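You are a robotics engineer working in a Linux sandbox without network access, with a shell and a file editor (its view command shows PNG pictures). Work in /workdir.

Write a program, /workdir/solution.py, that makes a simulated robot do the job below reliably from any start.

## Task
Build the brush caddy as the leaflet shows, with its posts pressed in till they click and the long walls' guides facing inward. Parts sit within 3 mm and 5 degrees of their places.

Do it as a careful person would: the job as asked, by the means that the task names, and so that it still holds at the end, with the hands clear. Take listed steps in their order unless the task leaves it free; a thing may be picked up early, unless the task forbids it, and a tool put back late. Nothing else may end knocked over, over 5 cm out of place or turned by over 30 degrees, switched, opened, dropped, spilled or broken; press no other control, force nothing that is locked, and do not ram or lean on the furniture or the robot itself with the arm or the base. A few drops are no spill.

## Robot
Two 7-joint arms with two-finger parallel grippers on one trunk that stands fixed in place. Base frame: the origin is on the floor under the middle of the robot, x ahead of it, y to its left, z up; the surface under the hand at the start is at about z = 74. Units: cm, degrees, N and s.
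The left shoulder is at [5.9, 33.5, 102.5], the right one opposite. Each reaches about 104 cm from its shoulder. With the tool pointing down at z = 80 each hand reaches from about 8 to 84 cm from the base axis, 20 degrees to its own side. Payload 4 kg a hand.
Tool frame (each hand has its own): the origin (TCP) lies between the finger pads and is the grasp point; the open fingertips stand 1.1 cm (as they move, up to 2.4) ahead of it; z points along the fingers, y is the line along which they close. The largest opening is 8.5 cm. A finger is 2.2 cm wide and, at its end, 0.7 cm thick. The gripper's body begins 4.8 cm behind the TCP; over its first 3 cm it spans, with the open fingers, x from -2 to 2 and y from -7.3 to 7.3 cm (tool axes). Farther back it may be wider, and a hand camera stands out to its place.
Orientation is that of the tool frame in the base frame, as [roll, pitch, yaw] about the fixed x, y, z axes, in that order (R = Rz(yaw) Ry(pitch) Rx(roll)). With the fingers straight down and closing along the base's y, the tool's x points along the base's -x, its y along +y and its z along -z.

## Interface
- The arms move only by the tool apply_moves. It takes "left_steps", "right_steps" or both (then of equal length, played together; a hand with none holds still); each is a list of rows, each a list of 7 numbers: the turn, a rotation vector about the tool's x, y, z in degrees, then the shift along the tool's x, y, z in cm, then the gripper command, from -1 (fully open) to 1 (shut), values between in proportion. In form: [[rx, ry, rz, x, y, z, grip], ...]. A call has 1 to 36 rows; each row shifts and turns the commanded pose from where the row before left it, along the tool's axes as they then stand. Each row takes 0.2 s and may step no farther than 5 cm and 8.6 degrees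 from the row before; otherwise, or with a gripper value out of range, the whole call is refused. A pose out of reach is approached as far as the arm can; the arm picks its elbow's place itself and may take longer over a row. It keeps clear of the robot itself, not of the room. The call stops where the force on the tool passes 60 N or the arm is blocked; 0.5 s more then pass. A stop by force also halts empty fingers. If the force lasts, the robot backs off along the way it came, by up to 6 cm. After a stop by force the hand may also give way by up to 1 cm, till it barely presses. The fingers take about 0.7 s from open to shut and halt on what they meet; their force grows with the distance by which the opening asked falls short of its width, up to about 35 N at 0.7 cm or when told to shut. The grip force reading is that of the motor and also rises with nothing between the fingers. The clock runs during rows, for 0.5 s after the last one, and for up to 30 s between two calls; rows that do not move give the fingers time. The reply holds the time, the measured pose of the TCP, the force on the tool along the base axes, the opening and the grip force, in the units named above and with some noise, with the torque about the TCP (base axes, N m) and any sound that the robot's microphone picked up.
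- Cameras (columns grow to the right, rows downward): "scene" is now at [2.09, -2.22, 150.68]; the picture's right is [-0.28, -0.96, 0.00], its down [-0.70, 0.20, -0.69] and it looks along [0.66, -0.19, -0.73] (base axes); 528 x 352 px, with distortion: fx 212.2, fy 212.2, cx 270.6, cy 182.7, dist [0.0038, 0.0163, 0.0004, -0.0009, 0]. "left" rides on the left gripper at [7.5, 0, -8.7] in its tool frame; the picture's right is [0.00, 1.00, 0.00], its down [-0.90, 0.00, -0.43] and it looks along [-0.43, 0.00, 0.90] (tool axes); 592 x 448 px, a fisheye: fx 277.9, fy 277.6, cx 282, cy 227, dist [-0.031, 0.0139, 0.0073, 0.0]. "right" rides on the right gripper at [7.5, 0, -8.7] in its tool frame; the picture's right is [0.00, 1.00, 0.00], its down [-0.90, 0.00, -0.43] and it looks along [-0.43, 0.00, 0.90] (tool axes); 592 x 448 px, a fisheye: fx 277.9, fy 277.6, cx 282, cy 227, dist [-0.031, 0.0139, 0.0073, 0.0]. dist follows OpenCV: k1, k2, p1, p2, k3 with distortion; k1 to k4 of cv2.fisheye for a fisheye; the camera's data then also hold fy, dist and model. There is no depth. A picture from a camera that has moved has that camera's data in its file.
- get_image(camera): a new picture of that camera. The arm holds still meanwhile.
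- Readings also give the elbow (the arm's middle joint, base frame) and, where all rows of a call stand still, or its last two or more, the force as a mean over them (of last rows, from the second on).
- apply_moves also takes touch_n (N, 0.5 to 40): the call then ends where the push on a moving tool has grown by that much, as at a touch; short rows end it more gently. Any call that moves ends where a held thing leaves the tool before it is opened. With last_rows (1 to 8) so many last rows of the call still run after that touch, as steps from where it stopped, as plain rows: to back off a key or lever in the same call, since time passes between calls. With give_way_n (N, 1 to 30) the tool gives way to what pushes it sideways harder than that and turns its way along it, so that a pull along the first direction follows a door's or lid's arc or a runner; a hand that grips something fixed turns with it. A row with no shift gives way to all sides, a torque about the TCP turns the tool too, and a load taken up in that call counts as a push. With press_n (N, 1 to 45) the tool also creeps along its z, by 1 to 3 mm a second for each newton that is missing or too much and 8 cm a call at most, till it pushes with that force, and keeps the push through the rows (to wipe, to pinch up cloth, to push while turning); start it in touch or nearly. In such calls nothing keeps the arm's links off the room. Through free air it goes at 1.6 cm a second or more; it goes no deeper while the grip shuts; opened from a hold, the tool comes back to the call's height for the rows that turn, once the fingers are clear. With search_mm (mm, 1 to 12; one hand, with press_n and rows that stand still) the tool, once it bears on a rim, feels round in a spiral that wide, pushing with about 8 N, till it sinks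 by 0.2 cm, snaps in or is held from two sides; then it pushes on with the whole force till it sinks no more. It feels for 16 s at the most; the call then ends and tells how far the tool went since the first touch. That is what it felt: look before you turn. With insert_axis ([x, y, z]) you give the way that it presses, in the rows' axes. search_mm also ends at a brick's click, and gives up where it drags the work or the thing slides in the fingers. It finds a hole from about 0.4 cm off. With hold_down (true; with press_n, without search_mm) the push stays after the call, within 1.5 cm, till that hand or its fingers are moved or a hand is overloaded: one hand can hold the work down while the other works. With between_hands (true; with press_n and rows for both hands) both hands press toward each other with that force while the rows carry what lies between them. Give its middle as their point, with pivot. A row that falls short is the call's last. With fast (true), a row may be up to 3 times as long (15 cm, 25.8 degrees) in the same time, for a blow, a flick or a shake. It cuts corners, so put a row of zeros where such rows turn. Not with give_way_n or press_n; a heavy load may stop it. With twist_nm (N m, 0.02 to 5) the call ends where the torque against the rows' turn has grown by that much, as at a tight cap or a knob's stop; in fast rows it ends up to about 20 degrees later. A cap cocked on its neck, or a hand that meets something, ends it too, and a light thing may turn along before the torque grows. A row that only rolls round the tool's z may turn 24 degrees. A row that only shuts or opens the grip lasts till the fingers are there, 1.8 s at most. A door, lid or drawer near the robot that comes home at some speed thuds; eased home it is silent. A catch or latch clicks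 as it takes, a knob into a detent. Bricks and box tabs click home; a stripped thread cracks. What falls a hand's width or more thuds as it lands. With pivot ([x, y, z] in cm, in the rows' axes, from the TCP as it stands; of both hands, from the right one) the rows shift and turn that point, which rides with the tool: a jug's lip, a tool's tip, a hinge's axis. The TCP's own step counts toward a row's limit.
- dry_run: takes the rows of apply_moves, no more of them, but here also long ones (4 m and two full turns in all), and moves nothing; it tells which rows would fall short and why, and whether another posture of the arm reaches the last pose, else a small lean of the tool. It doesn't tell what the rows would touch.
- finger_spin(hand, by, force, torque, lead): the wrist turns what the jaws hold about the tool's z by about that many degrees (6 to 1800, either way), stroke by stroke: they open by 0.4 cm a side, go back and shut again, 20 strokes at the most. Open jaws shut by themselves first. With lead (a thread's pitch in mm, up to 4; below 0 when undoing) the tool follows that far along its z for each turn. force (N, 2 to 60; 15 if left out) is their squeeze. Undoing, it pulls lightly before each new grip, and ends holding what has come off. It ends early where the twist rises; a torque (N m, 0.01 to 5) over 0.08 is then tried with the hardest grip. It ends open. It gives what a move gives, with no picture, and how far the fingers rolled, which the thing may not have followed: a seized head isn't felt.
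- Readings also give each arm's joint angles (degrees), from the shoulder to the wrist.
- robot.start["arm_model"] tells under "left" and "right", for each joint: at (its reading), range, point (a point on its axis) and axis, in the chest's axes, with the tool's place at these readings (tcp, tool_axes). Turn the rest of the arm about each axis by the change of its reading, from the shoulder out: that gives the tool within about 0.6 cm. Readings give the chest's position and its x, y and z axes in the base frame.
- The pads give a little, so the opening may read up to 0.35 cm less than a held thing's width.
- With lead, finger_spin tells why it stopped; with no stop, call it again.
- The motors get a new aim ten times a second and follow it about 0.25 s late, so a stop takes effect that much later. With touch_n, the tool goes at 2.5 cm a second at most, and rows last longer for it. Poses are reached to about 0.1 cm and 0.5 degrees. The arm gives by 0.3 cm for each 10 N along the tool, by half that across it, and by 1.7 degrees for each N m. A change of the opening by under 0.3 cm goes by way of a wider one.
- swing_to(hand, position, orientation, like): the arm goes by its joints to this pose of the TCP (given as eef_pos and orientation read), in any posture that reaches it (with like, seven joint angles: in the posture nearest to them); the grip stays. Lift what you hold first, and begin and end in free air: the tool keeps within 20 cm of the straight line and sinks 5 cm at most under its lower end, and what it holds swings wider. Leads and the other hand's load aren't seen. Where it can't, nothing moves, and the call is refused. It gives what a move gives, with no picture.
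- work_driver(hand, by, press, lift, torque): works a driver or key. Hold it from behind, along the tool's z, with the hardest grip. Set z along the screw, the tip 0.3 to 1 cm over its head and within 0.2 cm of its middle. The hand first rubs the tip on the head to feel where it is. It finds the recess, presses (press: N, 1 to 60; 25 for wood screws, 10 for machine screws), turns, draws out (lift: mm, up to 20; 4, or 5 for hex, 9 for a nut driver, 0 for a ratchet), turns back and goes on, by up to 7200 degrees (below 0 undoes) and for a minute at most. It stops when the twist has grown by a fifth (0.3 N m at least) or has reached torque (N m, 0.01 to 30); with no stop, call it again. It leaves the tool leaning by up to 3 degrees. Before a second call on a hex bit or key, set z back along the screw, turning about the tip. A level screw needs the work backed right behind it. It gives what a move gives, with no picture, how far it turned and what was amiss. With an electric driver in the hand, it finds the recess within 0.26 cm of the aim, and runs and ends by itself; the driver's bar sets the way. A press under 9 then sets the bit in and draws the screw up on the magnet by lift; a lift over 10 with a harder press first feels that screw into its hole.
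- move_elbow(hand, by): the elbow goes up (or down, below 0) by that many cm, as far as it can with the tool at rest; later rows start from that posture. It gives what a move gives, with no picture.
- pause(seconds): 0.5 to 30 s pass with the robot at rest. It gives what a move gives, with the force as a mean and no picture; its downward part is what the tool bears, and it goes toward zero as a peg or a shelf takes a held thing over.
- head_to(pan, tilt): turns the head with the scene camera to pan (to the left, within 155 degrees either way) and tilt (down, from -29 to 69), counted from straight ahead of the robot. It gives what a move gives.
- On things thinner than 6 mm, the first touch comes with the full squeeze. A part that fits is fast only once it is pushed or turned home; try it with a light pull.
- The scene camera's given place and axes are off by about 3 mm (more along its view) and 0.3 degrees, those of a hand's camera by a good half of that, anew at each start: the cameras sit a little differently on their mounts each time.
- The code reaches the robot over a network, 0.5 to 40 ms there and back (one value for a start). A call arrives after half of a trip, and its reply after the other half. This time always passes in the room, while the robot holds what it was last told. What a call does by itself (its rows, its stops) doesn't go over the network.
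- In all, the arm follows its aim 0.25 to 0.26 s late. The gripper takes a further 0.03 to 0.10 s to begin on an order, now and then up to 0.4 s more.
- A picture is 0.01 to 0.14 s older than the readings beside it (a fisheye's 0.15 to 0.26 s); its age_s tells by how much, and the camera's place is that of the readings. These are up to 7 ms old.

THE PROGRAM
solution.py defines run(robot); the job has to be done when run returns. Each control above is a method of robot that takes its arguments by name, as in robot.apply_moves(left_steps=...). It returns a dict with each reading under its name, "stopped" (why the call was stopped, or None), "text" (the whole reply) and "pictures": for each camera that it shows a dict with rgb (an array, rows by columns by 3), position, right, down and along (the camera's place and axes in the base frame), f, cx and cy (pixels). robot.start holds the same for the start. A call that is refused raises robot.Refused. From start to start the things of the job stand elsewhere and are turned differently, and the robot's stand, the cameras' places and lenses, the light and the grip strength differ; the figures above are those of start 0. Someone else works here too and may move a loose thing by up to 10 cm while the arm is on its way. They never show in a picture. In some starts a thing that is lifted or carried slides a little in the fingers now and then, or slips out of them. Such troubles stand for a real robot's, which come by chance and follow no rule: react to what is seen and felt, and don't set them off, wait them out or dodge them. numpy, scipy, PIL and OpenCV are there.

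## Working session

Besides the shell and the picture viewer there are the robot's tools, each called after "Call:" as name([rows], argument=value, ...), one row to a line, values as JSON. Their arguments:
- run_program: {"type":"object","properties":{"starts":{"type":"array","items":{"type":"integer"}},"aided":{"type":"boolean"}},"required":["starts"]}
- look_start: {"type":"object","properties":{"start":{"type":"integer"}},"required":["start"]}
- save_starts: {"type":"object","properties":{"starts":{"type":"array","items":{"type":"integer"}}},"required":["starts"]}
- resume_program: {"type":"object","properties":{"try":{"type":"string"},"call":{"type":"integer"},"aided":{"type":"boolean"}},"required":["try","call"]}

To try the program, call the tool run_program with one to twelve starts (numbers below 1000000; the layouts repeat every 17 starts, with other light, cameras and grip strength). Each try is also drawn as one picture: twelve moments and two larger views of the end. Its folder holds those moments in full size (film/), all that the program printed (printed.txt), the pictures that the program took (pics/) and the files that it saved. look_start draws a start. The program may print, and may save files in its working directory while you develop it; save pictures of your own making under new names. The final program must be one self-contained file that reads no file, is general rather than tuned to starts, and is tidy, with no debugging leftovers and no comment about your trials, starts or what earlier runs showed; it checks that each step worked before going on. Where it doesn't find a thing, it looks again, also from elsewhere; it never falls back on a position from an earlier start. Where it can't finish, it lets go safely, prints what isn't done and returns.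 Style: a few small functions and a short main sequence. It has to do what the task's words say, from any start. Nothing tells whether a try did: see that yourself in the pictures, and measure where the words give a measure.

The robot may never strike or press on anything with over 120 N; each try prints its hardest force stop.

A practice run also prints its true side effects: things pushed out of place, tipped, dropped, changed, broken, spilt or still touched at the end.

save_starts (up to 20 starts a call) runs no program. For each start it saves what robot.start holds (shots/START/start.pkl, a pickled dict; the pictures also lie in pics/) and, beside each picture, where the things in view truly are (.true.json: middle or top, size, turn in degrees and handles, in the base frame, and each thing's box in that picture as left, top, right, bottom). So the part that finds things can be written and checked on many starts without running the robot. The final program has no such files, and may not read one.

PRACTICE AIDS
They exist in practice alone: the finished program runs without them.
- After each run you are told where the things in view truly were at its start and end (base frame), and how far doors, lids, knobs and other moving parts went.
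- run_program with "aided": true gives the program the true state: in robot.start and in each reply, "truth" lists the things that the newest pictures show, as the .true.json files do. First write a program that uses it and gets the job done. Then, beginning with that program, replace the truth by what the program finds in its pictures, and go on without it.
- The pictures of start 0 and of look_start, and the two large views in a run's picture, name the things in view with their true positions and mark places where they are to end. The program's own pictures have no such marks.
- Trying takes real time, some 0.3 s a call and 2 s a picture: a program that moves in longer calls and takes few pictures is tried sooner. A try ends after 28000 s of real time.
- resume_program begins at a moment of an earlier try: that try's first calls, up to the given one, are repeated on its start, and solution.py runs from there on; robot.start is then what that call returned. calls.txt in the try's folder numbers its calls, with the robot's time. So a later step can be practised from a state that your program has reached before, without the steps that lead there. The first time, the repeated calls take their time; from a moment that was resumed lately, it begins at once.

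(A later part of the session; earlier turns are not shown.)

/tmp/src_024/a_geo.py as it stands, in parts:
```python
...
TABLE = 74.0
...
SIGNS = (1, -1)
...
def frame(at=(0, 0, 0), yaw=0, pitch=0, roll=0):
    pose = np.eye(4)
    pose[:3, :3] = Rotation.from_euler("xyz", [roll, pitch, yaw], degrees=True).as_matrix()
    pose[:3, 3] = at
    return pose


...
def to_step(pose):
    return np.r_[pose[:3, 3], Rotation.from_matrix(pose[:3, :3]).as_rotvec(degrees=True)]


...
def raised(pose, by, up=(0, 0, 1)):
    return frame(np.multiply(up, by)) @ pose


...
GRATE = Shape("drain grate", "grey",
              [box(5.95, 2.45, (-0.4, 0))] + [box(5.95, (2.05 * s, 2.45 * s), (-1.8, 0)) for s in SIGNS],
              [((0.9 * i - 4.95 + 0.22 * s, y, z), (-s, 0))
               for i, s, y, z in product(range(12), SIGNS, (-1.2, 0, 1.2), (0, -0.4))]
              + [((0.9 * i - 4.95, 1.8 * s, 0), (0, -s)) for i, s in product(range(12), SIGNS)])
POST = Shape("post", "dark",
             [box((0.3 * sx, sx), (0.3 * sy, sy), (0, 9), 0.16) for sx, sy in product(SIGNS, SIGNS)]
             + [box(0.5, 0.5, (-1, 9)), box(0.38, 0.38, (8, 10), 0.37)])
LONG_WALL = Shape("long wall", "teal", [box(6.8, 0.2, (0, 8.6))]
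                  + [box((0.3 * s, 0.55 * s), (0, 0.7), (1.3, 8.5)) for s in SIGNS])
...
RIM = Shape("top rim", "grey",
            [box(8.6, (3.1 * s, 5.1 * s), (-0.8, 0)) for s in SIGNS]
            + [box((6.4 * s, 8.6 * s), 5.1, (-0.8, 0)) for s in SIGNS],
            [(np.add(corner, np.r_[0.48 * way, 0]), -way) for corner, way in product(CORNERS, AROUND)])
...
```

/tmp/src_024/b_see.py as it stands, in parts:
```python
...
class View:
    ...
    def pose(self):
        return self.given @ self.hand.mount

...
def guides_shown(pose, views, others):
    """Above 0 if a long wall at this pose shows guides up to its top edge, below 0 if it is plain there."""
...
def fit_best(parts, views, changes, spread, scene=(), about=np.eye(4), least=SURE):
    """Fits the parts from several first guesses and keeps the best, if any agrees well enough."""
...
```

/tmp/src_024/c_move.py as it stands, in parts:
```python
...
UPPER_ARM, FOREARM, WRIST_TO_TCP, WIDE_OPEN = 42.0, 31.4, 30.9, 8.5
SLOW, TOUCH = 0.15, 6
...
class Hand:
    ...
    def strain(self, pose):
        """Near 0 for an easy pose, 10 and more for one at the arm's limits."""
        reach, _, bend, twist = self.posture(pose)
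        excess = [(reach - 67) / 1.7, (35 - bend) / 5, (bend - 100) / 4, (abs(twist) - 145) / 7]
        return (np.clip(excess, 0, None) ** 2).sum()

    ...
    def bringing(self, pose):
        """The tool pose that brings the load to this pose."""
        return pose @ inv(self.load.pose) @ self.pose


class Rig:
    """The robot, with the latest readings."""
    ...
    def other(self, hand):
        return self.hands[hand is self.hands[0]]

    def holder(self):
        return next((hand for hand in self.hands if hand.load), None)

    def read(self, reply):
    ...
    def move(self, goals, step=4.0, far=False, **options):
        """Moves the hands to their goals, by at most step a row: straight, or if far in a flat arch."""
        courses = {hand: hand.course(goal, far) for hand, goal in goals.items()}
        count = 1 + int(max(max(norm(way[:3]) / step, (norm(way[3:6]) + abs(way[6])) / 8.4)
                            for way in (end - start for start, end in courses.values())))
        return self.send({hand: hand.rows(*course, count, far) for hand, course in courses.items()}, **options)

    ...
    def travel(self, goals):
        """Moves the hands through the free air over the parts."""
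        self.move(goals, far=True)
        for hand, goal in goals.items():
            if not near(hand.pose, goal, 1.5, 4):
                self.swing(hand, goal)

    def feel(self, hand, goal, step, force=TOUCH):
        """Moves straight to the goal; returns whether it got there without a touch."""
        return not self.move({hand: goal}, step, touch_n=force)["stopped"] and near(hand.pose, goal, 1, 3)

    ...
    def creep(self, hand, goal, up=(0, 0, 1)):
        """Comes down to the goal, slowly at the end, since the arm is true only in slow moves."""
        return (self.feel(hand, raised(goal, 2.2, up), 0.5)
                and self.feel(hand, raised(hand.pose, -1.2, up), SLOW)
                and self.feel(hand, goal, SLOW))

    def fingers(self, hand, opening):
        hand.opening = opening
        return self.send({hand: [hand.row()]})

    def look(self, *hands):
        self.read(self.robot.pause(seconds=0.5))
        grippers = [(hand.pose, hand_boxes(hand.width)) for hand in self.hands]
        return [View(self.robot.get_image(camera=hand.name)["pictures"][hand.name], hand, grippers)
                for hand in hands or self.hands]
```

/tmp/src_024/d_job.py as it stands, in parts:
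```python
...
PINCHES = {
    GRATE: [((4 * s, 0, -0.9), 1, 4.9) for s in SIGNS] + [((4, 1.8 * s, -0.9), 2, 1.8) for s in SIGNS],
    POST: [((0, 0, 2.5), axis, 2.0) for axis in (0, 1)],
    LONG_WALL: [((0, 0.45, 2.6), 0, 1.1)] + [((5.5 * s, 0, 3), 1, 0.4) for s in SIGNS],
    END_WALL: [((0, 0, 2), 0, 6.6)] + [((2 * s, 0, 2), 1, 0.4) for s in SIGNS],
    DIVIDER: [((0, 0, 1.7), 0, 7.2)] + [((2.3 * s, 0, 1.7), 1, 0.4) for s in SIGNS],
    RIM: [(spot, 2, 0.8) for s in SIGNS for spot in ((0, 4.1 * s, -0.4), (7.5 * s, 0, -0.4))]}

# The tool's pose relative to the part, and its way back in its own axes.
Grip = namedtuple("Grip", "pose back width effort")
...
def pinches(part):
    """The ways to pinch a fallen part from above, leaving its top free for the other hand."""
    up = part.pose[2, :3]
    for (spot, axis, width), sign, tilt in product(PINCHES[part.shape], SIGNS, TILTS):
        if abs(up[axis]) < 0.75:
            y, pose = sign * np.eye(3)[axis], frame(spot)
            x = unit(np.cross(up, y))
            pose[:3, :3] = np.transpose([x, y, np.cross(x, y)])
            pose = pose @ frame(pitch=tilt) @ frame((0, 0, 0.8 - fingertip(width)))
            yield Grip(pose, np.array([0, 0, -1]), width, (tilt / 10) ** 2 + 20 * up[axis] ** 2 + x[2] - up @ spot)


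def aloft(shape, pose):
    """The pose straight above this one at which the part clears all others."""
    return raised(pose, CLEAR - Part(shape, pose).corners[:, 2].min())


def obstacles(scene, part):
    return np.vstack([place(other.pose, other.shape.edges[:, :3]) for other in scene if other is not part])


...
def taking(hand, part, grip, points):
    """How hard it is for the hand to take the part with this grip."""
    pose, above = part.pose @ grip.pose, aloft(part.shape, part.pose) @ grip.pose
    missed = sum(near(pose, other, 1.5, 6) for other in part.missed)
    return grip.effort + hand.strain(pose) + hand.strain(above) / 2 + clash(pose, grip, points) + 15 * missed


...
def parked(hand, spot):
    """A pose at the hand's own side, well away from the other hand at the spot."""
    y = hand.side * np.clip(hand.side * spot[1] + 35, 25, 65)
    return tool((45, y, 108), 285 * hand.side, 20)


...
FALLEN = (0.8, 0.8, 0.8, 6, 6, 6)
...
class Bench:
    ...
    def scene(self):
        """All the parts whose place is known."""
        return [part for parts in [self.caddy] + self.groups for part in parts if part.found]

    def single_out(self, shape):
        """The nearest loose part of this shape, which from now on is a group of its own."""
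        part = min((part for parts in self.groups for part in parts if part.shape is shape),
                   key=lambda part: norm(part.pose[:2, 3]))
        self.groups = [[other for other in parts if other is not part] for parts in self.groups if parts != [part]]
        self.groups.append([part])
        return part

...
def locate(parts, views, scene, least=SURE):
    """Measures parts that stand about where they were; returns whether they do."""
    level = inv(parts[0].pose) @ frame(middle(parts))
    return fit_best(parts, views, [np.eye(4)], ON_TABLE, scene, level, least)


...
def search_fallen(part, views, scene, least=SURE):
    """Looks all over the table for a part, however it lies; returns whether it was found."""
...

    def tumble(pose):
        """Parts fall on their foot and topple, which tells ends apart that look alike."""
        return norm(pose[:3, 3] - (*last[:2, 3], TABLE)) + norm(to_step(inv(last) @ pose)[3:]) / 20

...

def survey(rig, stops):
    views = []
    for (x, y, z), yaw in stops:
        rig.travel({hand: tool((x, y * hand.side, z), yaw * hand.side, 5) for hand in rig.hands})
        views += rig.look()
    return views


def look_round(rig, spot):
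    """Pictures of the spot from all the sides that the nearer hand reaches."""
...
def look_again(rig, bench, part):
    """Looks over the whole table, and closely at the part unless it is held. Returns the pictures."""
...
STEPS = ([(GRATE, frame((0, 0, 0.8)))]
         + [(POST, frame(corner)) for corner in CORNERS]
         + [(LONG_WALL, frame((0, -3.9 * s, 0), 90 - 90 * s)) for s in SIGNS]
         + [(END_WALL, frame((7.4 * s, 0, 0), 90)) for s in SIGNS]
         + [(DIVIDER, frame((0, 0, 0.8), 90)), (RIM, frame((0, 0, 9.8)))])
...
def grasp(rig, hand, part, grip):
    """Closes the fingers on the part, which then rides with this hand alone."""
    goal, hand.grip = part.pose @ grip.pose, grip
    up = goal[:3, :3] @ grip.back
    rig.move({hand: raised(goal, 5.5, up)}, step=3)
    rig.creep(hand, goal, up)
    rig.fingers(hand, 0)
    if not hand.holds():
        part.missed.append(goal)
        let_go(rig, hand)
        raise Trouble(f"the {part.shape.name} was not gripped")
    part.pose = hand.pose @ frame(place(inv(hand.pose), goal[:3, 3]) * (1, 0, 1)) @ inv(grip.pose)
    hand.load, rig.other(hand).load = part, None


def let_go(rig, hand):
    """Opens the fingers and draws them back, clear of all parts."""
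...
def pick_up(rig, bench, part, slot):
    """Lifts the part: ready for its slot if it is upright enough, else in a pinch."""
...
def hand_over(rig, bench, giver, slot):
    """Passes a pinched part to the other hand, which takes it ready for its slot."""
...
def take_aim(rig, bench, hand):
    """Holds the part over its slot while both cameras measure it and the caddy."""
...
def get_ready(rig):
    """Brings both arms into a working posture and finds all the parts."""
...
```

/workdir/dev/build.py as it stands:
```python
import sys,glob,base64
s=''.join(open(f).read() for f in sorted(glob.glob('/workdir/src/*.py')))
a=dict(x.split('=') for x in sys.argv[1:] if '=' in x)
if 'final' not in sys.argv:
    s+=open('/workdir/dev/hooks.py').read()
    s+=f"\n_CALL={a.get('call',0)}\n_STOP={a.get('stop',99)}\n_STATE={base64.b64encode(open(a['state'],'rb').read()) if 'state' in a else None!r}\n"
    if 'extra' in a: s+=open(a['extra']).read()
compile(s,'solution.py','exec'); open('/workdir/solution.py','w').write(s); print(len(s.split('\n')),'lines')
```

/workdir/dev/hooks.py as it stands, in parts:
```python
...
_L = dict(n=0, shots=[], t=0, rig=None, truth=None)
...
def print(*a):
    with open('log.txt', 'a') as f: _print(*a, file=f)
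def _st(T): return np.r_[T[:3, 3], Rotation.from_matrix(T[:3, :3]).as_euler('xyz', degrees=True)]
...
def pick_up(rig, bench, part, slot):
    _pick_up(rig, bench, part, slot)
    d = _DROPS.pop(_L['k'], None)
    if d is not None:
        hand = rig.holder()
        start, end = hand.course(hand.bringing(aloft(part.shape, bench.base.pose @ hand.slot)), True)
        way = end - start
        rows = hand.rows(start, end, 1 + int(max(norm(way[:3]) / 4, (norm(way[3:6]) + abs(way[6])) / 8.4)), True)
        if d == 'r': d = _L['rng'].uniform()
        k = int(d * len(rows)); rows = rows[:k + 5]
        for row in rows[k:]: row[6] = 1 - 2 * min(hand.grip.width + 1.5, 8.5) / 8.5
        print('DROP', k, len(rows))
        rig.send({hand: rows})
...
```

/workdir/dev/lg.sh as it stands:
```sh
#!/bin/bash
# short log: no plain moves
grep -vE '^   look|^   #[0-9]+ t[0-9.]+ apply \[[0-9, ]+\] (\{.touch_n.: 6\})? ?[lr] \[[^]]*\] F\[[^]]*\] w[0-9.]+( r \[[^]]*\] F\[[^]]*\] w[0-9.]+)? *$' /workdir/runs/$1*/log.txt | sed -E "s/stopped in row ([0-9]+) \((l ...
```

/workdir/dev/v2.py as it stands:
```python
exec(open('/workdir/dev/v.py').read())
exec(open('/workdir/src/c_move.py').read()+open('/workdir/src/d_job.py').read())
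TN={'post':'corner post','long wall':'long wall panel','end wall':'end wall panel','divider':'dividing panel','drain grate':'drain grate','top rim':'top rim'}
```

```bash
cd /workdir && cat > /tmp/x.py <<'E'
def _run(robot):
    rig = Rig(robot); bench = get_ready(rig)
    part = bench.single_out(LONG_WALL); slot = STEPS[5][1]; _L['k'] = 5
    _L['all'] = [p for g in [bench.caddy] + bench.groups for p in g]
    pick_up(rig, bench, part, slot); hand = rig.holder()
    goal = frame((73, 9, 75.2), 0, 0, -30)
    if hand.strain(hand.bringing(goal)) > 10: goal = frame((73, 9, 75.2), 180, 0, -30)
    rig.travel({hand: hand.bringing(aloft(LONG_WALL, goal))}); rig.creep(hand, hand.bringing(goal)); let_go(rig, hand)
    look_again(rig, bench, part)
    rig.travel({hand: parked(hand, (0, 0)) for hand in rig.hands})
    print('STATE', _L['n'], _st(part.pose))
    pickle.dump(dict(n=_L['n'], k=5, caddy=[(p.shape.name, p.pose) for p in bench.caddy], groups=[[(p.shape.name, p.pose) for p in g] for g in bench.groups], hands=[(h.mount, h.opening) for h in rig.hands]), open(f'state.pkl', 'wb'))
E
python3 dev/build.py extra=/tmp/x.py
```

```text
1224 lines
```

Call:
run_program(starts=[2])

```text
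start 2: the program ran to its end; ended at 163 s after 61 calls; force stops 0; side effects: none; picture: runs/025_start2/film.png
truly, at the start (base frame, cm): caddy base middle [47.4, -0.6, 74.8], turned -74.0 degrees; drain grate middle [39.3, 0.0, 76.1], turned -119.0 degrees; long wall panel middle [58.4, 28.4, 78.9], turned -88.0 degrees; end wall panel middle [46.9, 33.8, 78.9], turned -88.0 degrees; long wall panel middle [52.9, 28.2, 78.9], turned -88.0 degrees; end wall panel middle [47.3, 22.2, 78.9], turned -88.0 degrees; dividing panel middle [40.6, 27.8, 78.4], turned -88.0 degrees; top rim middle [55.4, -30.1, 77.0], turned -90.0 degrees; corner post middle [63.7, -21.1, 80.2], turned -90.0 degrees; corner post middle [63.7, -27.1, 80.2], turned -90.0 degrees; corner post middle [63.6, -33.1, 80.2], turned -90.0 degrees; corner post middle [63.6, -39.1, 80.2], turned -90.0 degrees; panel rack middle [48.1, 28.0, 74.9], turned -88.0 degrees; post block middle [53.6, -30.1, 75.3], turned -90.0 degrees; caddy leaflet middle [80.1, -26.8, 87.3], turned -90.0 degrees; yellow dishcloth middle [76.1, 11.4, 76.5]
truly, at the end (base frame, cm): caddy base middle [47.4, -0.6, 74.8], turned -74.0 degrees; drain grate middle [39.3, 0.0, 76.1], turned -119.0 degrees; long wall panel middle [58.4, 28.4, 78.9], turned -88.0 degrees; end wall panel middle [46.9, 33.8, 78.9], turned -88.0 degrees; long wall panel middle [73.0, 12.8, 75.7], turned 175.0 degrees; end wall panel middle [47.4, 22.2, 78.9], turned -88.0 degrees; dividing panel middle [40.7, 27.8, 78.4], turned -88.0 degrees; top rim middle [55.4, -30.1, 77.0], turned -90.0 degrees; corner post middle [63.7, -21.1, 80.2], turned -90.0 degrees; corner post middle [63.7, -27.1, 80.2], turned -90.0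 degrees; corner post middle [63.6, -33.1, 80.2], turned -90.0 degrees; corner post middle [63.6, -39.1, 80.2], turned -90.0 degrees; panel rack middle [48.1, 28.0, 74.9], turned -88.0 degrees; post block middle [53.6, -30.1, 75.3], turned -90.0 degrees; caddy leaflet middle [80.1, -26.8, 87.3], turned -90.0 degrees
```

```bash
cd /workdir && dev/lg.sh 025 150 | tail -22
```

```text
 #2 t3.6 swing [0] {'hand': 'right'} r [44.99, -22.04, 105.05] F[-0.2, -0.6, -0.1] w8.55 
 search base 1 True [ 47.14 -0.56 75.55 -0. 0. -75.28] 2.3
 fit base 1 [ 47.36 -0.66 75.55 -0. 0. -73.81] moved [ 0.16 0.19 0. -0. -0. 1.47] [0.84 0.74 0.07 0.76 0.72 0.76 0.84 0.75]
 best base 1 True 0.82 [ 47.36 -0.66 75.55 -0. -0. -73.8 ] [0.84 0.76] 0.3
 search top rim 1 True [ 55.5 -30.23 77.4 -0. 0. 89.69] 4.7
 search post 4 True [ 63.59 -39.23 75.6 -0. -0. -0.33] 7.0
 search long wall 4 True [53.14 28.17 74.6 -0. 0. 92.07] 8.2
 search divider 1 True [ 40.68 27.65 74.6 -0. -0. -88.02] 7.2
 search drain grate 1 True [39.09 -0.13 76.95 -8.36 -8.48 60.66] 16.8
 best long wall 1 True 0.82 [53.21 28.09 74.6 -0. 0. 92.05] [0.82] 0.1
 grip left [ 0. 0.25 7.64 0. -0. 180. ] 0.9 [ 48.55 -6.57 45.22 -112.46]
 best base 1 True 0.9 [ 47.35 -0.67 75.55 -0. 0. -73.77] [0.9 0.87] 0.2
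 best top rim 1 True 0.77 [ 55.49 -30.19 77.4 -0. 0. 89.63] [0.53 0.74] 0.4
 best post 1 True 0.88 [ 63.59 -39.21 75.6 -0. -0. -0.31] [0.88 0.86] 0.7
 best long wall 1 True 0.97 [58.62 28.36 74.6 -0. 0. 92.03] [0.93 0.74] 0.4
 best divider 1 True 0.86 [ 40.68 27.65 74.6 -0. -0. -88.31] [0.76 0. ] 0.1
 best drain grate 1 True 0.84 [39.07 -0.12 76.95 -8.36 -8.48 60.93] [0.83 0.83] 0.3
 best long wall 1 False 0.1 [ 73.02 9.01 75.36 -30.1 0.1 0.1 ] [0.1 0.1] 0.2
 search long wall 1 False [ 73.02 9.01 75.36 -30.1 0.1 0.1 ] 5.4
 near long wall True 0.93 [ 72.55 8.48 76.11 -91.03 -14.39 -4.93] 9.4
 near long wall True 0.95 [ 72.58 8.49 76.07 -90.91 -14.41 -4.96] 12.0
STATE 61 [ 72.58 8.49 76.07 -90.91 -14.41 -4.96]
```

```bash
cd /workdir && sed -i 's/(73, 9, 75.2)/(63.5, -6, 75.0)/g' /tmp/x.py && python3 dev/build.py extra=/tmp/x.py
```

```text
1224 lines
```

Call:
run_program(starts=[2])

```text
start 2: the program ran to its end; ended at 174 s after 66 calls; force stops 0; side effects: none; picture: runs/026_start2/film.png
truly, at the start (base frame, cm): caddy base middle [47.4, -0.6, 74.8], turned -74.0 degrees; drain grate middle [39.3, 0.0, 76.1], turned -119.0 degrees; long wall panel middle [58.4, 28.4, 78.9], turned -88.0 degrees; end wall panel middle [46.9, 33.8, 78.9], turned -88.0 degrees; long wall panel middle [52.9, 28.2, 78.9], turned -88.0 degrees; end wall panel middle [47.3, 22.2, 78.9], turned -88.0 degrees; dividing panel middle [40.6, 27.8, 78.4], turned -88.0 degrees; top rim middle [55.4, -30.1, 77.0], turned -90.0 degrees; corner post middle [63.7, -21.1, 80.2], turned -90.0 degrees; corner post middle [63.7, -27.1, 80.2], turned -90.0 degrees; corner post middle [63.6, -33.1, 80.2], turned -90.0 degrees; corner post middle [63.6, -39.1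, 80.2], turned -90.0 degrees; panel rack middle [48.1, 28.0, 74.9], turned -88.0 degrees; post block middle [53.6, -30.1, 75.3], turned -90.0 degrees; caddy leaflet middle [80.1, -26.8, 87.3], turned -90.0 degrees; yellow dishcloth middle [76.1, 11.4, 76.5]
truly, at the end (base frame, cm): caddy base middle [47.4, -0.6, 74.8], turned -74.0 degrees; drain grate middle [39.3, 0.0, 76.1], turned -119.0 degrees; long wall panel middle [58.4, 28.4, 78.9], turned -88.0 degrees; end wall panel middle [46.9, 33.8, 78.9], turned -88.0 degrees; long wall panel middle [63.7, -3.4, 74.4], turned -178.0 degrees; end wall panel middle [47.4, 22.2, 78.9], turned -88.0 degrees; dividing panel middle [40.7, 27.8, 78.4], turned -88.0 degrees; top rim middle [55.4, -30.1, 77.0], turned -90.0 degrees; corner post middle [63.7, -21.1, 80.2], turned -90.0 degrees; corner post middle [63.7, -27.1, 80.2], turned -90.0 degrees; corner post middle [63.6, -33.1, 80.2], turned -90.0 degrees; corner post middle [63.6, -39.1, 80.2], turned -90.0 degrees; panel rack middle [48.2, 28.0, 74.9], turned -88.0 degrees; post block middle [53.6, -30.1, 75.3], turned -90.0 degrees; caddy leaflet middle [80.1, -26.8, 87.3], turned -90.0 degrees
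```

```bash
cd /workdir && dev/lg.sh 026 150 | tail -3
```

```text
 near long wall True 0.89 [ 63.8 -7.81 74.78 -89.8 0.97 1.9 ] 9.4
 near long wall True 0.92 [ 63.82 -7.82 74.78 -90.28 0.66 1.85] 15.2
STATE 66 [ 63.82 -7.82 74.78 -90.28 0.66 1.85]
```

```bash
cd /workdir && cat > /tmp/x.py <<'E'
def install(rig, bench, shape, slot):
    part = bench.groups[-1][0]; _L['k'] = 5
    _L['all'] = [p for g in [bench.caddy] + bench.groups for p in g]
    PINCHES[LONG_WALL] = [((4.5 * s, 0, 4.3), 2, 8.6) for s in SIGNS]
    points = obstacles(bench.scene(), part)
    _, hand, grip = min([(taking(hand, part, grip, points), hand, grip) for hand, grip in product(rig.hands, pinches(part))], key=lambda o: o[0])
    rig.travel({hand: aloft(part.shape, part.pose) @ grip.pose, rig.other(hand): parked(rig.other(hand), part.pose[:3, 3])})
    locate([part], rig.look(hand), bench.scene())
    goal, hand.grip = part.pose @ grip.pose, grip
    rig.move({hand: raised(goal, 5.5)}, step=3)
    rig.creep(hand, goal)
    for f in (10, 15, 20, 25, 30):
        if rig.feel(hand, raised(goal, -0.8), SLOW, f): break
        print('rel', to_step(inv(goal) @ hand.pose))
        if hand.pose[2, 3] - goal[2, 3] < 0.3: break
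    rig.look(hand)
    rig.fingers(hand, 0)
    rig.move({hand: raised(hand.pose, 5)}, step=1)
    rig.look(hand)
    raise SystemExit
E
python3 dev/build.py state=runs/026_start2/state.pkl extra=/tmp/x.py
```

```text
1232 lines
```

Call:
resume_program(try="026_start2", call=66)

```text
start 2: the program ran to its end; ended at 196 s after 16 calls; force stops 0; side effects: pc long1 is still touched; picture: runs/027_start2/film.png
truly, at the start (base frame, cm): caddy base middle [47.4, -0.6, 74.8], turned -74.0 degrees; drain grate middle [39.3, 0.0, 76.1], turned -119.0 degrees; long wall panel middle [58.4, 28.4, 78.9], turned -88.0 degrees; end wall panel middle [46.9, 33.8, 78.9], turned -88.0 degrees; long wall panel middle [52.9, 28.2, 78.9], turned -88.0 degrees; end wall panel middle [47.3, 22.2, 78.9], turned -88.0 degrees; dividing panel middle [40.6, 27.8, 78.4], turned -88.0 degrees; top rim middle [55.4, -30.1, 77.0], turned -90.0 degrees; corner post middle [63.7, -21.1, 80.2], turned -90.0 degrees; corner post middle [63.7, -27.1, 80.2], turned -90.0 degrees; corner post middle [63.6, -33.1, 80.2], turned -90.0 degrees; corner post middle [63.6, -39.1, 80.2], turned -90.0 degrees; panel rack middle [48.1, 28.0, 74.9], turned -88.0 degrees; post block middle [53.6, -30.1, 75.3], turned -90.0 degrees; caddy leaflet middle [80.1, -26.8, 87.3], turned -90.0 degrees; yellow dishcloth middle [76.1, 11.4, 76.5]
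truly, at the end (base frame, cm): caddy base middle [47.4, -0.6, 74.8], turned -74.0 degrees; drain grate middle [39.3, 0.0, 76.1], turned -119.0 degrees; long wall panel middle [58.4, 28.4, 78.9], turned -88.0 degrees; end wall panel middle [46.9, 33.8, 78.9], turned -88.0 degrees; long wall panel middle [63.5, -4.0, 78.5], turned -178.0 degrees; end wall panel middle [47.4, 22.2, 78.9], turned -88.0 degrees; dividing panel middle [40.7, 27.8, 78.4], turned -88.0 degrees; top rim middle [55.4, -30.1, 77.0], turned -90.0 degrees; corner post middle [63.7, -21.1, 80.2], turned -90.0 degrees; corner post middle [63.7, -27.1, 80.2], turned -90.0 degrees; corner post middle [63.6, -33.1, 80.2], turned -90.0 degrees; corner post middle [63.6, -39.1, 80.2], turned -90.0 degrees; yellow dishcloth middle [76.1, 11.4, 76.5]; post block middle [53.6, -30.1, 75.3], turned -90.0 degrees; caddy leaflet middle [80.1, -26.8, 87.3], turned -90.0 degrees; panel rack middle [48.1, 28.0, 74.9], turned -88.0 degrees
```

```bash
cd /workdir && cut -c1-170 runs/027*/log.txt | tail -22
```

```text
   #67 t177.8 apply [36, 36]  l [57.48, -0.95, 93.56] F[-0.3, -0.6, -0.2] w8.49 r [42.83, -40.9, 111.22] F[0.1, -1.0, 0.8] w8.55   
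   #68 t178.9 apply [3, 3]  l [59.09, -3.67, 88.45] F[0.0, 0.4, -0.2] w8.49 r [45.42, -42.74, 108.09] F[0.3, -0.7, 0.2] w8.55   
   look 0 (#70)
  best long wall 1 True 0.85 [ 63.76  -8.35  74.78 -90.28   0.66   1.2 ] [0.85] 0.0
   #71 t181.1 apply [3]  l [59.24, -4.16, 80.61] F[-0.7, -0.2, 0.6] w8.49   
   #72 t183.1 apply [7] {'touch_n': 6} l [59.19, -4.28, 77.14] F[-0.4, 0.6, 0.7] w8.49   
   #73 t185.4 apply [9] {'touch_n': 6} l [59.27, -4.3, 76.08] F[0.0, -0.2, -0.3] w8.49   
   #74 t187.4 apply [7] {'touch_n': 6} l [59.22, -4.18, 75.51] F[0.3, 0.9, 0.2] w8.61 stopped in row 7 (left hand): the force on the tool changed by as much  
   #75 t189.4 apply [9] {'touch_n': 10} l [59.3, -4.16, 75.41] F[0.3, 0.5, 0.0] w8.61 stopped in row 7 (left hand): the force on the tool changed by as much  
rel [-0.13 -0.02 -0.36  0.22 -0.1   0.01]
   #76 t191.5 apply [8] {'touch_n': 15} l [59.28, -4.23, 75.27] F[-0.6, 2.7, 12.4] w8.61   
rel [-0.11 -0.09 -0.21 -0.18 -0.2  -0.29]
   look 1 (#78)
   #79 t193.6 apply [1]  l [59.28, -4.26, 75.17] F[-0.9, 0.9, 13.1] w8.61   
   #80 t195.3 apply [6]  l [59.15, -4.11, 79.29] F[0.0, 0.4, 0.7] w8.61   
   look 2 (#82)
```

```bash
cd /workdir && python3 - <<'E'
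s=open('src/d_job.py').read()
s=s.replace('''    LONG_WALL: [((0, 0.45, 2.6), 0, 1.1)] + [((5.5 * s, 0, 3), 1, 0.4) for s in SIGNS],
''','''    LONG_WALL: [((0, 0.45, 2.6), 0, 1.1)] + [((5.5 * s, 0, 3), 1, 0.4) for s in SIGNS]
    + [((5 * s, -0.15, 4.3), 2, 8.6) for s in SIGNS],
''')
s=s.replace("        if abs(up[axis]) < 0.75:\n","        if abs(up[axis]) < 0.75 and up[1] * spot[1] > -0.1:\n")
s=s.replace('''    rig.creep(hand, goal, up)
    rig.fingers(hand, 0)
''','''    rig.creep(hand, goal, up)
    if grip.width > WIDE_OPEN:  # the soft pads ease over a plate that is a hair wider than the opening
        rig.feel(hand, goal, SLOW, 15)
    rig.fingers(hand, 0)
''')
open('src/d_job.py','w').write(s)
E
cat > /tmp/x.py <<'E'
_OFF = [0.2, -0.2, 0.12, -0.12, 0, 0]
_g2 = grasp
def grasp(rig, hand, part, grip):
    if grip.width > 8.5:
        o = _OFF.pop(0); print('OFFSET', o); part.pose = part.pose @ frame((0, 0, o))
    return _g2(rig, hand, part, grip)
def install(rig, bench, shape, slot):
    part = bench.groups[-1][0]; _L['k'] = 5
    _L['all'] = [p for g in [bench.caddy] + bench.groups for p in g]
    for i in range(6):
        try:
            pick_up(rig, bench, part, slot); break
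        except Trouble as t:
            print(t); part.missed = []
            search_fallen(part, look_round(rig, part.pose[:3, 3]), bench.scene())
    hand_over(rig, bench, rig.holder(), slot)
    take_aim(rig, bench, rig.holder())
    raise SystemExit
E
python3 dev/build.py state=runs/026_start2/state.pkl extra=/tmp/x.py
```

```text
1233 lines
```

Call:
resume_program(try="026_start2", call=66)

```text
start 2: the program ran to its end; ended at 218 s after 28 calls; force stops 0; side effects: pc long1 is still touched; picture: runs/028_start2/film.png
truly, at the start (base frame, cm): caddy base middle [47.4, -0.6, 74.8], turned -74.0 degrees; drain grate middle [39.3, 0.0, 76.1], turned -119.0 degrees; long wall panel middle [58.4, 28.4, 78.9], turned -88.0 degrees; end wall panel middle [46.9, 33.8, 78.9], turned -88.0 degrees; long wall panel middle [52.9, 28.2, 78.9], turned -88.0 degrees; end wall panel middle [47.3, 22.2, 78.9], turned -88.0 degrees; dividing panel middle [40.6, 27.8, 78.4], turned -88.0 degrees; top rim middle [55.4, -30.1, 77.0], turned -90.0 degrees; corner post middle [63.7, -21.1, 80.2], turned -90.0 degrees; corner post middle [63.7, -27.1, 80.2], turned -90.0 degrees; corner post middle [63.6, -33.1, 80.2], turned -90.0 degrees; corner post middle [63.6, -39.1, 80.2], turned -90.0 degrees; panel rack middle [48.1, 28.0, 74.9], turned -88.0 degrees; post block middle [53.6, -30.1, 75.3], turned -90.0 degrees; caddy leaflet middle [80.1, -26.8, 87.3], turned -90.0 degrees; yellow dishcloth middle [76.1, 11.4, 76.5]
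truly, at the end (base frame, cm): caddy base middle [47.4, -0.6, 74.8], turned -74.0 degrees; drain grate middle [39.3, 0.0, 76.1], turned -119.0 degrees; long wall panel middle [58.4, 28.4, 78.9], turned -88.0 degrees; end wall panel middle [46.9, 33.8, 78.9], turned -88.0 degrees; long wall panel middle [43.9, -1.6, 91.4], turned 106.0 degrees; end wall panel middle [47.4, 22.2, 78.9], turned -88.0 degrees; dividing panel middle [40.7, 27.8, 78.4], turned -88.0 degrees; top rim middle [55.4, -30.1, 77.0], turned -90.0 degrees; corner post middle [63.7, -21.1, 80.2], turned -90.0 degrees; corner post middle [63.7, -27.1, 80.2], turned -90.0 degrees; corner post middle [63.6, -33.1, 80.2], turned -90.0 degrees; corner post middle [63.6, -39.1, 80.2], turned -90.0 degrees; post block middle [53.6, -30.1, 75.3], turned -90.0 degrees; panel rack middle [48.1, 28.0, 74.9], turned -88.0 degrees; yellow dishcloth middle [76.1, 11.4, 76.5]
```

```bash
cd /workdir && sed -E "s/stopped in row ([0-9]+) \((left|right) hand\): the force on the tool changed by as ?m?u?c?h?/TOUCH \1/; s/ +/ /g" runs/028*/log.txt | grep -vE '^ look|t[0-9.]+ apply \[[0-9]+, [0-9]+\]' | cut -c1-150 | tail -70
```

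```text
 best long wall 1 True 0.88 [ 63.81 -8.43 74.78 -90.28 0.66 1.19] [0.88] 0.1
OFFSET 0.2
 grip right [ -5. -0.39 4.3 -90. 0. 179.34] 8.6 [ 60.66 29.28 53.86 -36.16]
 #70 t177.2 apply [3] r [58.75, -3.88, 80.58] F[-0.3, 1.5, 0.9] w8.55 
 #71 t179.1 apply [7] {'touch_n': 6} r [58.71, -4.12, 77.33] F[0.5, -0.9, 0.0] w8.55 
 #72 t181.2 apply [8] {'touch_n': 6} r [58.71, -4.1, 76.21] F[-0.3, -0.2, -0.5] w8.55 
 #73 t183.2 apply [7] {'touch_n': 6} r [58.78, -4.11, 75.49] F[-1.0, -0.4, 3.7] w8.54 
 #74 t184.1 apply [2] {'touch_n': 15} r [58.8, -4.07, 75.44] F[-0.4, -0.8, 7.4] w8.6 
 #75 t185.0 apply [1] r [58.81, -4.06, 75.46] F[-1.2, -2.0, 9.0] w8.6 
 #76 t186.3 apply [3] r [58.72, -4.02, 77.49] F[-0.6, -0.2, -0.1] w8.6 
 #77 t188.8 apply [6] r [58.53, -3.98, 94.61] F[-0.4, 0.2, -0.5] w8.6 
 best long wall 5 True 0.76 [ 52.79 -3.15 96.19 -43.54 9.09 17.38] [0.64 0.79] 0.5
 grip left [ 0. 0.25 7.64 0. -0. 180. ] 0.9 [ 48.98 -12.84 45.9 -10.21]
 #82 t197.8 apply [3] l [51.33, 6.13, 105.39] F[0.0, -0.1, -0.3] w2.64 
 #83 t199.7 apply [7] {'touch_n': 6} l [51.89, 3.81, 103.07] F[-0.2, -0.2, 0.2] w2.64 
 #84 t201.8 apply [8] {'touch_n': 6} l [52.0, 2.99, 102.2] F[0.8, 0.8, -0.5] w2.64 
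 #85 t203.8 apply [7] {'touch_n': 6} l [51.93, 2.34, 101.41] F[0.0, 0.0, -0.3] w2.64 
 #86 t204.9 apply [1] l [51.93, 2.41, 101.42] F[0.9, 0.8, 0.1] w0.9 
 #87 t206.1 apply [1] r [48.12, -2.21, 100.75] F[0.1, 0.1, -0.9] w8.6 
 #88 t207.4 apply [4] r [49.81, -5.29, 103.8] F[-1.0, -0.3, 0.9] w8.55 
 #89 t208.7 apply [3] r [53.02, -10.4, 108.97] F[0.2, 0.3, -0.7] w8.55 
 best long wall 5 True 0.88 [ 43.8 -1.95 87.5 -0.13 -0.01 -23.44] [0.73 0.88] 0.5
 best base 1 True 0.84 [ 47.37 -0.67 75.55 -0. 0. -73.77] [0.72 0.86] 0.1
 #94 t218.1 apply [7] l [43.87, -1.69, 94.7] F[-0.6, 0.2, -0.4] w0.89 
```

```bash
cd /workdir && python3 - <<'E'
s=open('src/d_job.py').read()
s=s.replace('''    RIM: [(spot, 2, 0.8) for s in SIGNS for spot in ((0, 4.1 * s, -0.4), (7.5 * s, 0, -0.4))]}
''','''    RIM: [(spot, 2, 0.8) for s in SIGNS for spot in ((0, 4.1 * s, -0.4), (7.5 * s, 0, -0.4))]
    + [((0, 4.1 * s, -0.6), 1, 2.0) for s in SIGNS]}
''')
old=s[s.index("    def tumble(pose):"):s.index("def survey(")]
new='''    def doubt(pose):
        """Parts fall on their foot and topple, which tells ends apart that look alike."""
        tumble = norm(pose[:3, 3] - (*last[:2, 3], TABLE)) + norm(to_step(inv(last) @ pose)[3:]) / 20
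        return tumble - 1000 * guides_shown(pose, views, others) * (part.shape is LONG_WALL)

    flips = [trial.pose @ centre @ frame((0, 0, 0), *angles) @ inv(centre) for angles in [(0, 0, 0), *180 * np.eye(3)]]
    changes = [pose @ inv(last) for pose in sorted(flips, key=doubt)[:4 if part.shape in (GRATE, POST) else 1]]
    return fit_best([part], views, changes, np.divide(FALLEN, 2), others, centre, least)


'''
s=s.replace(old,new)
open('src/d_job.py','w').write(s)
s=open('dev/hooks.py').read()
s=s.replace("        if d == 'r': d = _L['rng'].uniform()\n","        if d == 'r': d = _L['rng'].uniform()\n        if d == 'e': d = _L['rng'].uniform(0.55, 0.99)\n")
open('dev/hooks.py','w').write(s)
E
echo "_DROPS={k:'e' for k in (1,2,3,4)}" > /tmp/x.py; python3 dev/build.py stop=5 extra=/tmp/x.py
```

```text
1217 lines
```

Call:
run_program(starts=[0,1,8,9,11,14])

```text
start 0: the program ran to its end; ended at 802 s after 342 calls; force stops 0; side effects: none; picture: runs/029_start0/film.png
truly, at the start (base frame, cm): caddy base middle [55.4, -9.7, 74.8], turned -94.0 degrees; drain grate middle [66.9, -18.2, 75.7], turned -80.0 degrees; long wall panel middle [64.2, 17.0, 78.9], turned -90.0 degrees; end wall panel middle [53.0, 22.8, 78.9], turned -90.0 degrees; long wall panel middle [58.7, 17.0, 78.9], turned -90.0 degrees; end wall panel middle [53.0, 11.2, 78.9], turned -90.0 degrees; dividing panel middle [46.5, 17.0, 78.4], turned -90.0 degrees; top rim middle [58.1, -36.3, 77.0], turned -88.0 degrees; corner post middle [65.9, -27.0, 80.2], turned -88.0 degrees; corner post middle [66.1, -33.0, 80.2], turned -88.0 degrees; corner post middle [66.3, -39.0, 80.2], turned -88.0 degrees; corner post middle [66.5, -45.0, 80.2], turned -88.0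 degrees; post block middle [56.3, -36.4, 75.3], turned -88.0 degrees; panel rack middle [54.0, 17.0, 74.9], turned -90.0 degrees; caddy leaflet middle [84.3, -33.9, 87.3], turned -95.0 degrees
truly, at the end (base frame, cm): caddy base middle [55.3, -9.7, 74.8], turned -94.0 degrees; drain grate middle [55.4, -9.7, 75.5], turned 86.0 degrees; long wall panel middle [64.2, 17.0, 78.9], turned -90.0 degrees; end wall panel middle [53.0, 22.8, 78.9], turned -90.0 degrees; long wall panel middle [58.7, 17.0, 78.9], turned -90.0 degrees; end wall panel middle [53.0, 11.2, 78.9], turned -90.0 degrees; dividing panel middle [46.5, 17.0, 78.4], turned -90.0 degrees; top rim middle [58.0, -36.0, 77.0], turned -87.0 degrees; corner post middle [51.9, -2.0, 80.2], turned -4.0 degrees; corner post middle [59.7, -2.5, 80.2], turned 176.0 degrees; corner post middle [50.9, -16.8, 80.2], turned -5.0 degrees; corner post middle [58.7, -17.3, 80.2], turned -94.0 degrees; post block middle [56.3, -36.4, 75.3], turned -88.0 degrees; caddy leaflet middle [84.3, -33.9, 87.3], turned -95.0 degrees; yellow dishcloth middle [81.1, 1.5, 76.5]; panel rack middle [54.0, 17.0, 74.9], turned -90.0 degrees

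start 1: the program ran to its end; ended at 1291 s after 484 calls; force stops 0; side effects: none; picture: runs/029_start1/film.png
truly, at the start (base frame, cm): caddy base middle [48.4, -11.8, 74.8], turned -6.0 degrees; drain grate middle [48.6, -51.3, 75.7], turned 14.0 degrees; long wall panel middle [59.2, 22.0, 78.9], turned -90.0 degrees; end wall panel middle [48.0, 27.8, 78.9], turned -90.0 degrees; long wall panel middle [53.7, 22.0, 78.9], turned -90.0 degrees; end wall panel middle [48.0, 16.2, 78.9], turned -90.0 degrees; dividing panel middle [41.5, 22.0, 78.4], turned -90.0 degrees; top rim middle [48.8, -34.7, 77.0], turned -95.0 degrees; corner post middle [57.8, -26.5, 80.2], turned -95.0 degrees; corner post middle [57.2, -32.5, 80.2], turned -95.0 degrees; corner post middle [56.7, -38.5, 80.2], turned -95.0 degrees; corner post middle [56.1, -44.5, 80.2], turned -95.0 degrees; post block middle [47.0, -34.6, 75.3], turned -95.0 degrees; panel rack middle [49.0, 22.0, 74.9], turned -90.0 degrees; caddy leaflet middle [79.3, -27.8, 87.3], turned -95.0 degrees
truly, at the end (base frame, cm): caddy base middle [48.4, -12.0, 74.8], turned -7.0 degrees; drain grate middle [48.4, -11.9, 75.5], turned -7.0 degrees; long wall panel middle [59.2, 22.0, 78.9], turned -90.0 degrees; end wall panel middle [48.0, 27.8, 78.9], turned -90.0 degrees; long wall panel middle [53.7, 22.0, 78.9], turned -90.0 degrees; end wall panel middle [48.0, 16.2, 78.9], turned -90.0 degrees; dividing panel middle [41.5, 22.0, 78.4], turned -90.0 degrees; top rim middle [48.8, -34.8, 77.0], turned -95.0 degrees; corner post middle [56.2, -9.0, 80.2], turned -97.0 degrees; corner post middle [55.3, -16.7, 80.2], turned 84.0 degrees; corner post middle [41.5, -7.2,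 80.2], turned 84.0 degrees; corner post middle [41.9, -16.8, 76.9], turned -158.0 degrees; post block middle [47.0, -34.6, 75.3], turned -95.0 degrees; panel rack middle [49.0, 22.0, 74.9], turned -90.0 degrees; caddy leaflet middle [79.3, -27.8, 87.3], turned -95.0 degrees

start 8: the program ran to its end; ended at 1549 s after 493 calls; force stops 0; side effects: pc post3 on the floor; picture: runs/029_start8/film.png
truly, at the start (base frame, cm): caddy base middle [57.4, 3.5, 74.8], turned -169.0 degrees; drain grate middle [70.6, 1.3, 75.8], turned -2.0 degrees; long wall panel middle [74.2, 32.0, 78.9], turned -90.0 degrees; end wall panel middle [63.0, 37.8, 78.9], turned -90.0 degrees; long wall panel middle [68.7, 32.0, 78.9], turned -90.0 degrees; end wall panel middle [63.0, 26.2, 78.9], turned -90.0 degrees; dividing panel middle [56.5, 32.0, 78.4], turned -90.0 degrees; top rim middle [66.2, -21.8, 77.0], turned -104.0 degrees; corner post middle [76.3, -15.1, 80.2], turned -104.0 degrees; corner post middle [74.9, -20.9, 80.2], turned -104.0 degrees; corner post middle [73.4, -26.7, 80.2], turned -104.0 degrees; corner post middle [72.0, -32.6, 80.2], turned -104.0 degrees; panel rack middle [64.0, 32.0, 74.9], turned -90.0 degrees; post block middle [64.4, -21.4, 75.3], turned -104.0 degrees
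truly, at the end (base frame, cm): caddy base middle [57.3, 3.5, 74.8], turned -169.0 degrees; drain grate middle [57.2, 3.4, 75.5], turned 11.0 degrees; long wall panel middle [74.2, 32.0, 78.9], turned -90.0 degrees; end wall panel middle [63.0, 37.8, 78.9], turned -90.0 degrees; long wall panel middle [68.7, 32.0, 78.9], turned -90.0 degrees; end wall panel middle [63.0, 26.2, 78.9], turned -90.0 degrees; dividing panel middle [56.5, 32.0, 78.4], turned -90.0 degrees; top rim middle [66.2, -21.8, 77.0], turned -104.0 degrees; corner post middle [65.3, 1.1, 80.2], turned 102.0 degrees; corner post middle [63.8, 8.7, 80.2], turned 101.0 degrees; corner post middle [49.3, 5.8, 80.2], turned 101.0 degrees; corner post middle [49.3, 19.4, 1.0], turned 69.0 degrees; panel rack middle [64.0, 32.0, 74.9], turned -90.0 degrees; post block middle [64.4, -21.4, 75.3], turned -104.0 degrees

start 9: the program ran to its end; ended at 1645 s after 528 calls; force stops 0; side effects: none; picture: runs/029_start9/film.png
truly, at the start (base frame, cm): caddy base middle [66.0, 8.0, 74.8], turned -90.0 degrees; drain grate middle [53.7, 8.3, 74.9], turned 179.0 degrees; long wall panel middle [73.5, 38.4, 78.9], turned -88.0 degrees; end wall panel middle [62.1, 43.7, 78.9], turned -88.0 degrees; long wall panel middle [68.0, 38.1, 78.9], turned -88.0 degrees; end wall panel middle [62.5, 32.1, 78.9], turned -88.0 degrees; dividing panel middle [55.8, 37.6, 78.4], turned -88.0 degrees; top rim middle [66.9, -18.1, 77.0], turned -96.0 degrees; corner post middle [76.1, -10.1, 80.2], turned -96.0 degrees; corner post middle [75.4, -16.0, 80.2], turned -96.0 degrees; corner post middle [74.7, -22.0, 80.2], turned -96.0 degrees; corner post middle [74.1, -28.0, 80.2], turned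 -96.0 degrees; panel rack middle [63.3, 37.9, 74.9], turned -88.0 degrees
truly, at the end (base frame, cm): caddy base middle [66.0, 7.9, 74.8], turned -90.0 degrees; drain grate middle [66.1, 7.9, 75.5], turned 90.0 degrees; long wall panel middle [73.5, 38.4, 78.9], turned -88.0 degrees; end wall panel middle [62.1, 43.7, 78.9], turned -88.0 degrees; long wall panel middle [68.0, 38.1, 78.9], turned -88.0 degrees; end wall panel middle [62.5, 32.1, 78.9], turned -88.0 degrees; dividing panel middle [55.8, 37.6, 78.4], turned -88.0 degrees; top rim middle [66.9, -18.1, 77.0], turned -96.0 degrees; corner post middle [69.9, 0.5, 80.2], turned 0.0 degrees; corner post middle [62.1, 0.5, 80.2], turned -1.0 degrees; corner post middle [70.0, 15.3, 80.2], turned -179.0 degrees; corner post middle [62.6, 15.6, 76.6], turned -11.0 degrees; panel rack middle [63.3, 37.9, 74.9], turned -88.0 degrees; post block middle [65.1, -17.9, 75.3], turned -96.0 degrees

start 11: the program ran to its end; ended at 867 s after 356 calls; force stops 0; side effects: none; picture: runs/029_start11/film.png
truly, at the start (base frame, cm): caddy base middle [57.7, 0.0, 74.8], turned -79.0 degrees; drain grate middle [49.0, -2.9, 75.7], turned 81.0 degrees; long wall panel middle [68.0, 28.1, 78.9], turned -89.0 degrees; end wall panel middle [56.7, 33.8, 78.9], turned -89.0 degrees; long wall panel middle [62.5, 28.0, 78.9], turned -89.0 degrees; end wall panel middle [56.8, 22.2, 78.9], turned -89.0 degrees; dividing panel middle [50.3, 27.9, 78.4], turned -89.0 degrees; top rim middle [58.9, -29.1, 77.0], turned -90.0 degrees; corner post middle [67.1, -20.1, 80.2], turned -90.0 degrees; corner post middle [67.1, -26.1, 80.2], turned -90.0 degrees; corner post middle [67.1, -32.1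, 80.2], turned -90.0 degrees; corner post middle [67.2, -38.1, 80.2], turned -90.0 degrees; post block middle [57.1, -29.1, 75.3], turned -90.0 degrees; panel rack middle [57.8, 28.0, 74.9], turned -89.0 degrees; caddy leaflet middle [86.6, -20.1, 87.3], turned -91.0 degrees
truly, at the end (base frame, cm): caddy base middle [57.8, 0.1, 74.8], turned -79.0 degrees; drain grate middle [57.9, 0.1, 75.5], turned -79.0 degrees; long wall panel middle [68.0, 28.1, 78.9], turned -89.0 degrees; end wall panel middle [56.7, 33.8, 78.9], turned -89.0 degrees; long wall panel middle [62.5, 28.0, 78.9], turned -89.0 degrees; end wall panel middle [56.8, 22.2, 78.9], turned -89.0 degrees; dividing panel middle [50.3, 27.9, 78.4], turned -89.0 degrees; top rim middle [59.1, -31.1, 77.0], turned -92.0 degrees; corner post middle [63.1, -6.4, 80.2], turned -79.0 degrees; corner post middle [55.4, -8.0, 80.2], turned 101.0 degrees; corner post middle [60.1, 8.1, 80.2], turned -79.0 degrees; corner post middle [52.5, 6.6, 80.2], turned 101.0 degrees; panel rack middle [57.8, 28.0, 74.9], turned -89.0 degrees; post block middle [57.1, -29.2, 75.3], turned -90.0 degrees; yellow dishcloth middle [85.9, 11.7, 76.7]; caddy leaflet middle [86.6, -20.1, 87.3], turned -91.0 degrees

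start 14: the program ran to its end; ended at 780 s after 329 calls; force stops 0; side effects: none; picture: runs/029_start14/film.png
truly, at the start (base frame, cm): caddy base middle [60.4, -3.9, 74.8], turned 178.0 degrees; drain grate middle [42.5, 4.2, 74.9], turned 167.0 degrees; long wall panel middle [64.2, 32.0, 78.9], turned -90.0 degrees; end wall panel middle [53.0, 37.8, 78.9], turned -90.0 degrees; long wall panel middle [58.7, 32.0, 78.9], turned -90.0 degrees; end wall panel middle [53.0, 26.2, 78.9], turned -90.0 degrees; dividing panel middle [46.5, 32.0, 78.4], turned -90.0 degrees; top rim middle [52.6, -26.2, 77.0], turned -87.0 degrees; corner post middle [60.2, -16.8, 80.2], turned -87.0 degrees; corner post middle [60.6, -22.7, 80.2], turned -87.0 degrees; corner post middle [60.9, -28.7, 80.2], turned -87.0 degrees; corner post middle [61.2, -34.7, 80.2], turned -87.0 degrees; panel rack middle [54.0, 32.0, 74.9], turned -90.0 degrees; post block middle [50.8, -26.3, 75.3], turned -87.0 degrees; caddy leaflet middle [83.1, -12.8, 87.3], turned -87.0 degrees
truly, at the end (base frame, cm): caddy base middle [60.6, 4.7, 74.8], turned 169.0 degrees; drain grate middle [60.5, 4.6, 75.5], turned -11.0 degrees; long wall panel middle [64.2, 32.0, 78.9], turned -90.0 degrees; end wall panel middle [53.0, 37.8, 78.9], turned -90.0 degrees; long wall panel middle [58.7, 32.0, 78.9], turned -90.0 degrees; end wall panel middle [53.0, 26.2, 78.9], turned -90.0 degrees; dividing panel middle [46.5, 32.0, 78.4], turned -90.0 degrees; top rim middle [52.5, -26.2, 77.0], turned -87.0 degrees; corner post middle [68.6, 7.1, 80.2], turned 79.0 degrees; corner post middle [60.7, -28.1, 78.0], turned -87.0 degrees; corner post middle [61.2, -34.8, 78.1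], turned -87.0 degrees; corner post middle [61.6, -41.4, 75.9], turned 93.0 degrees; panel rack middle [54.0, 32.0, 74.9], turned -90.0 degrees; post block middle [50.8, -26.3, 75.3], turned -87.0 degrees
```

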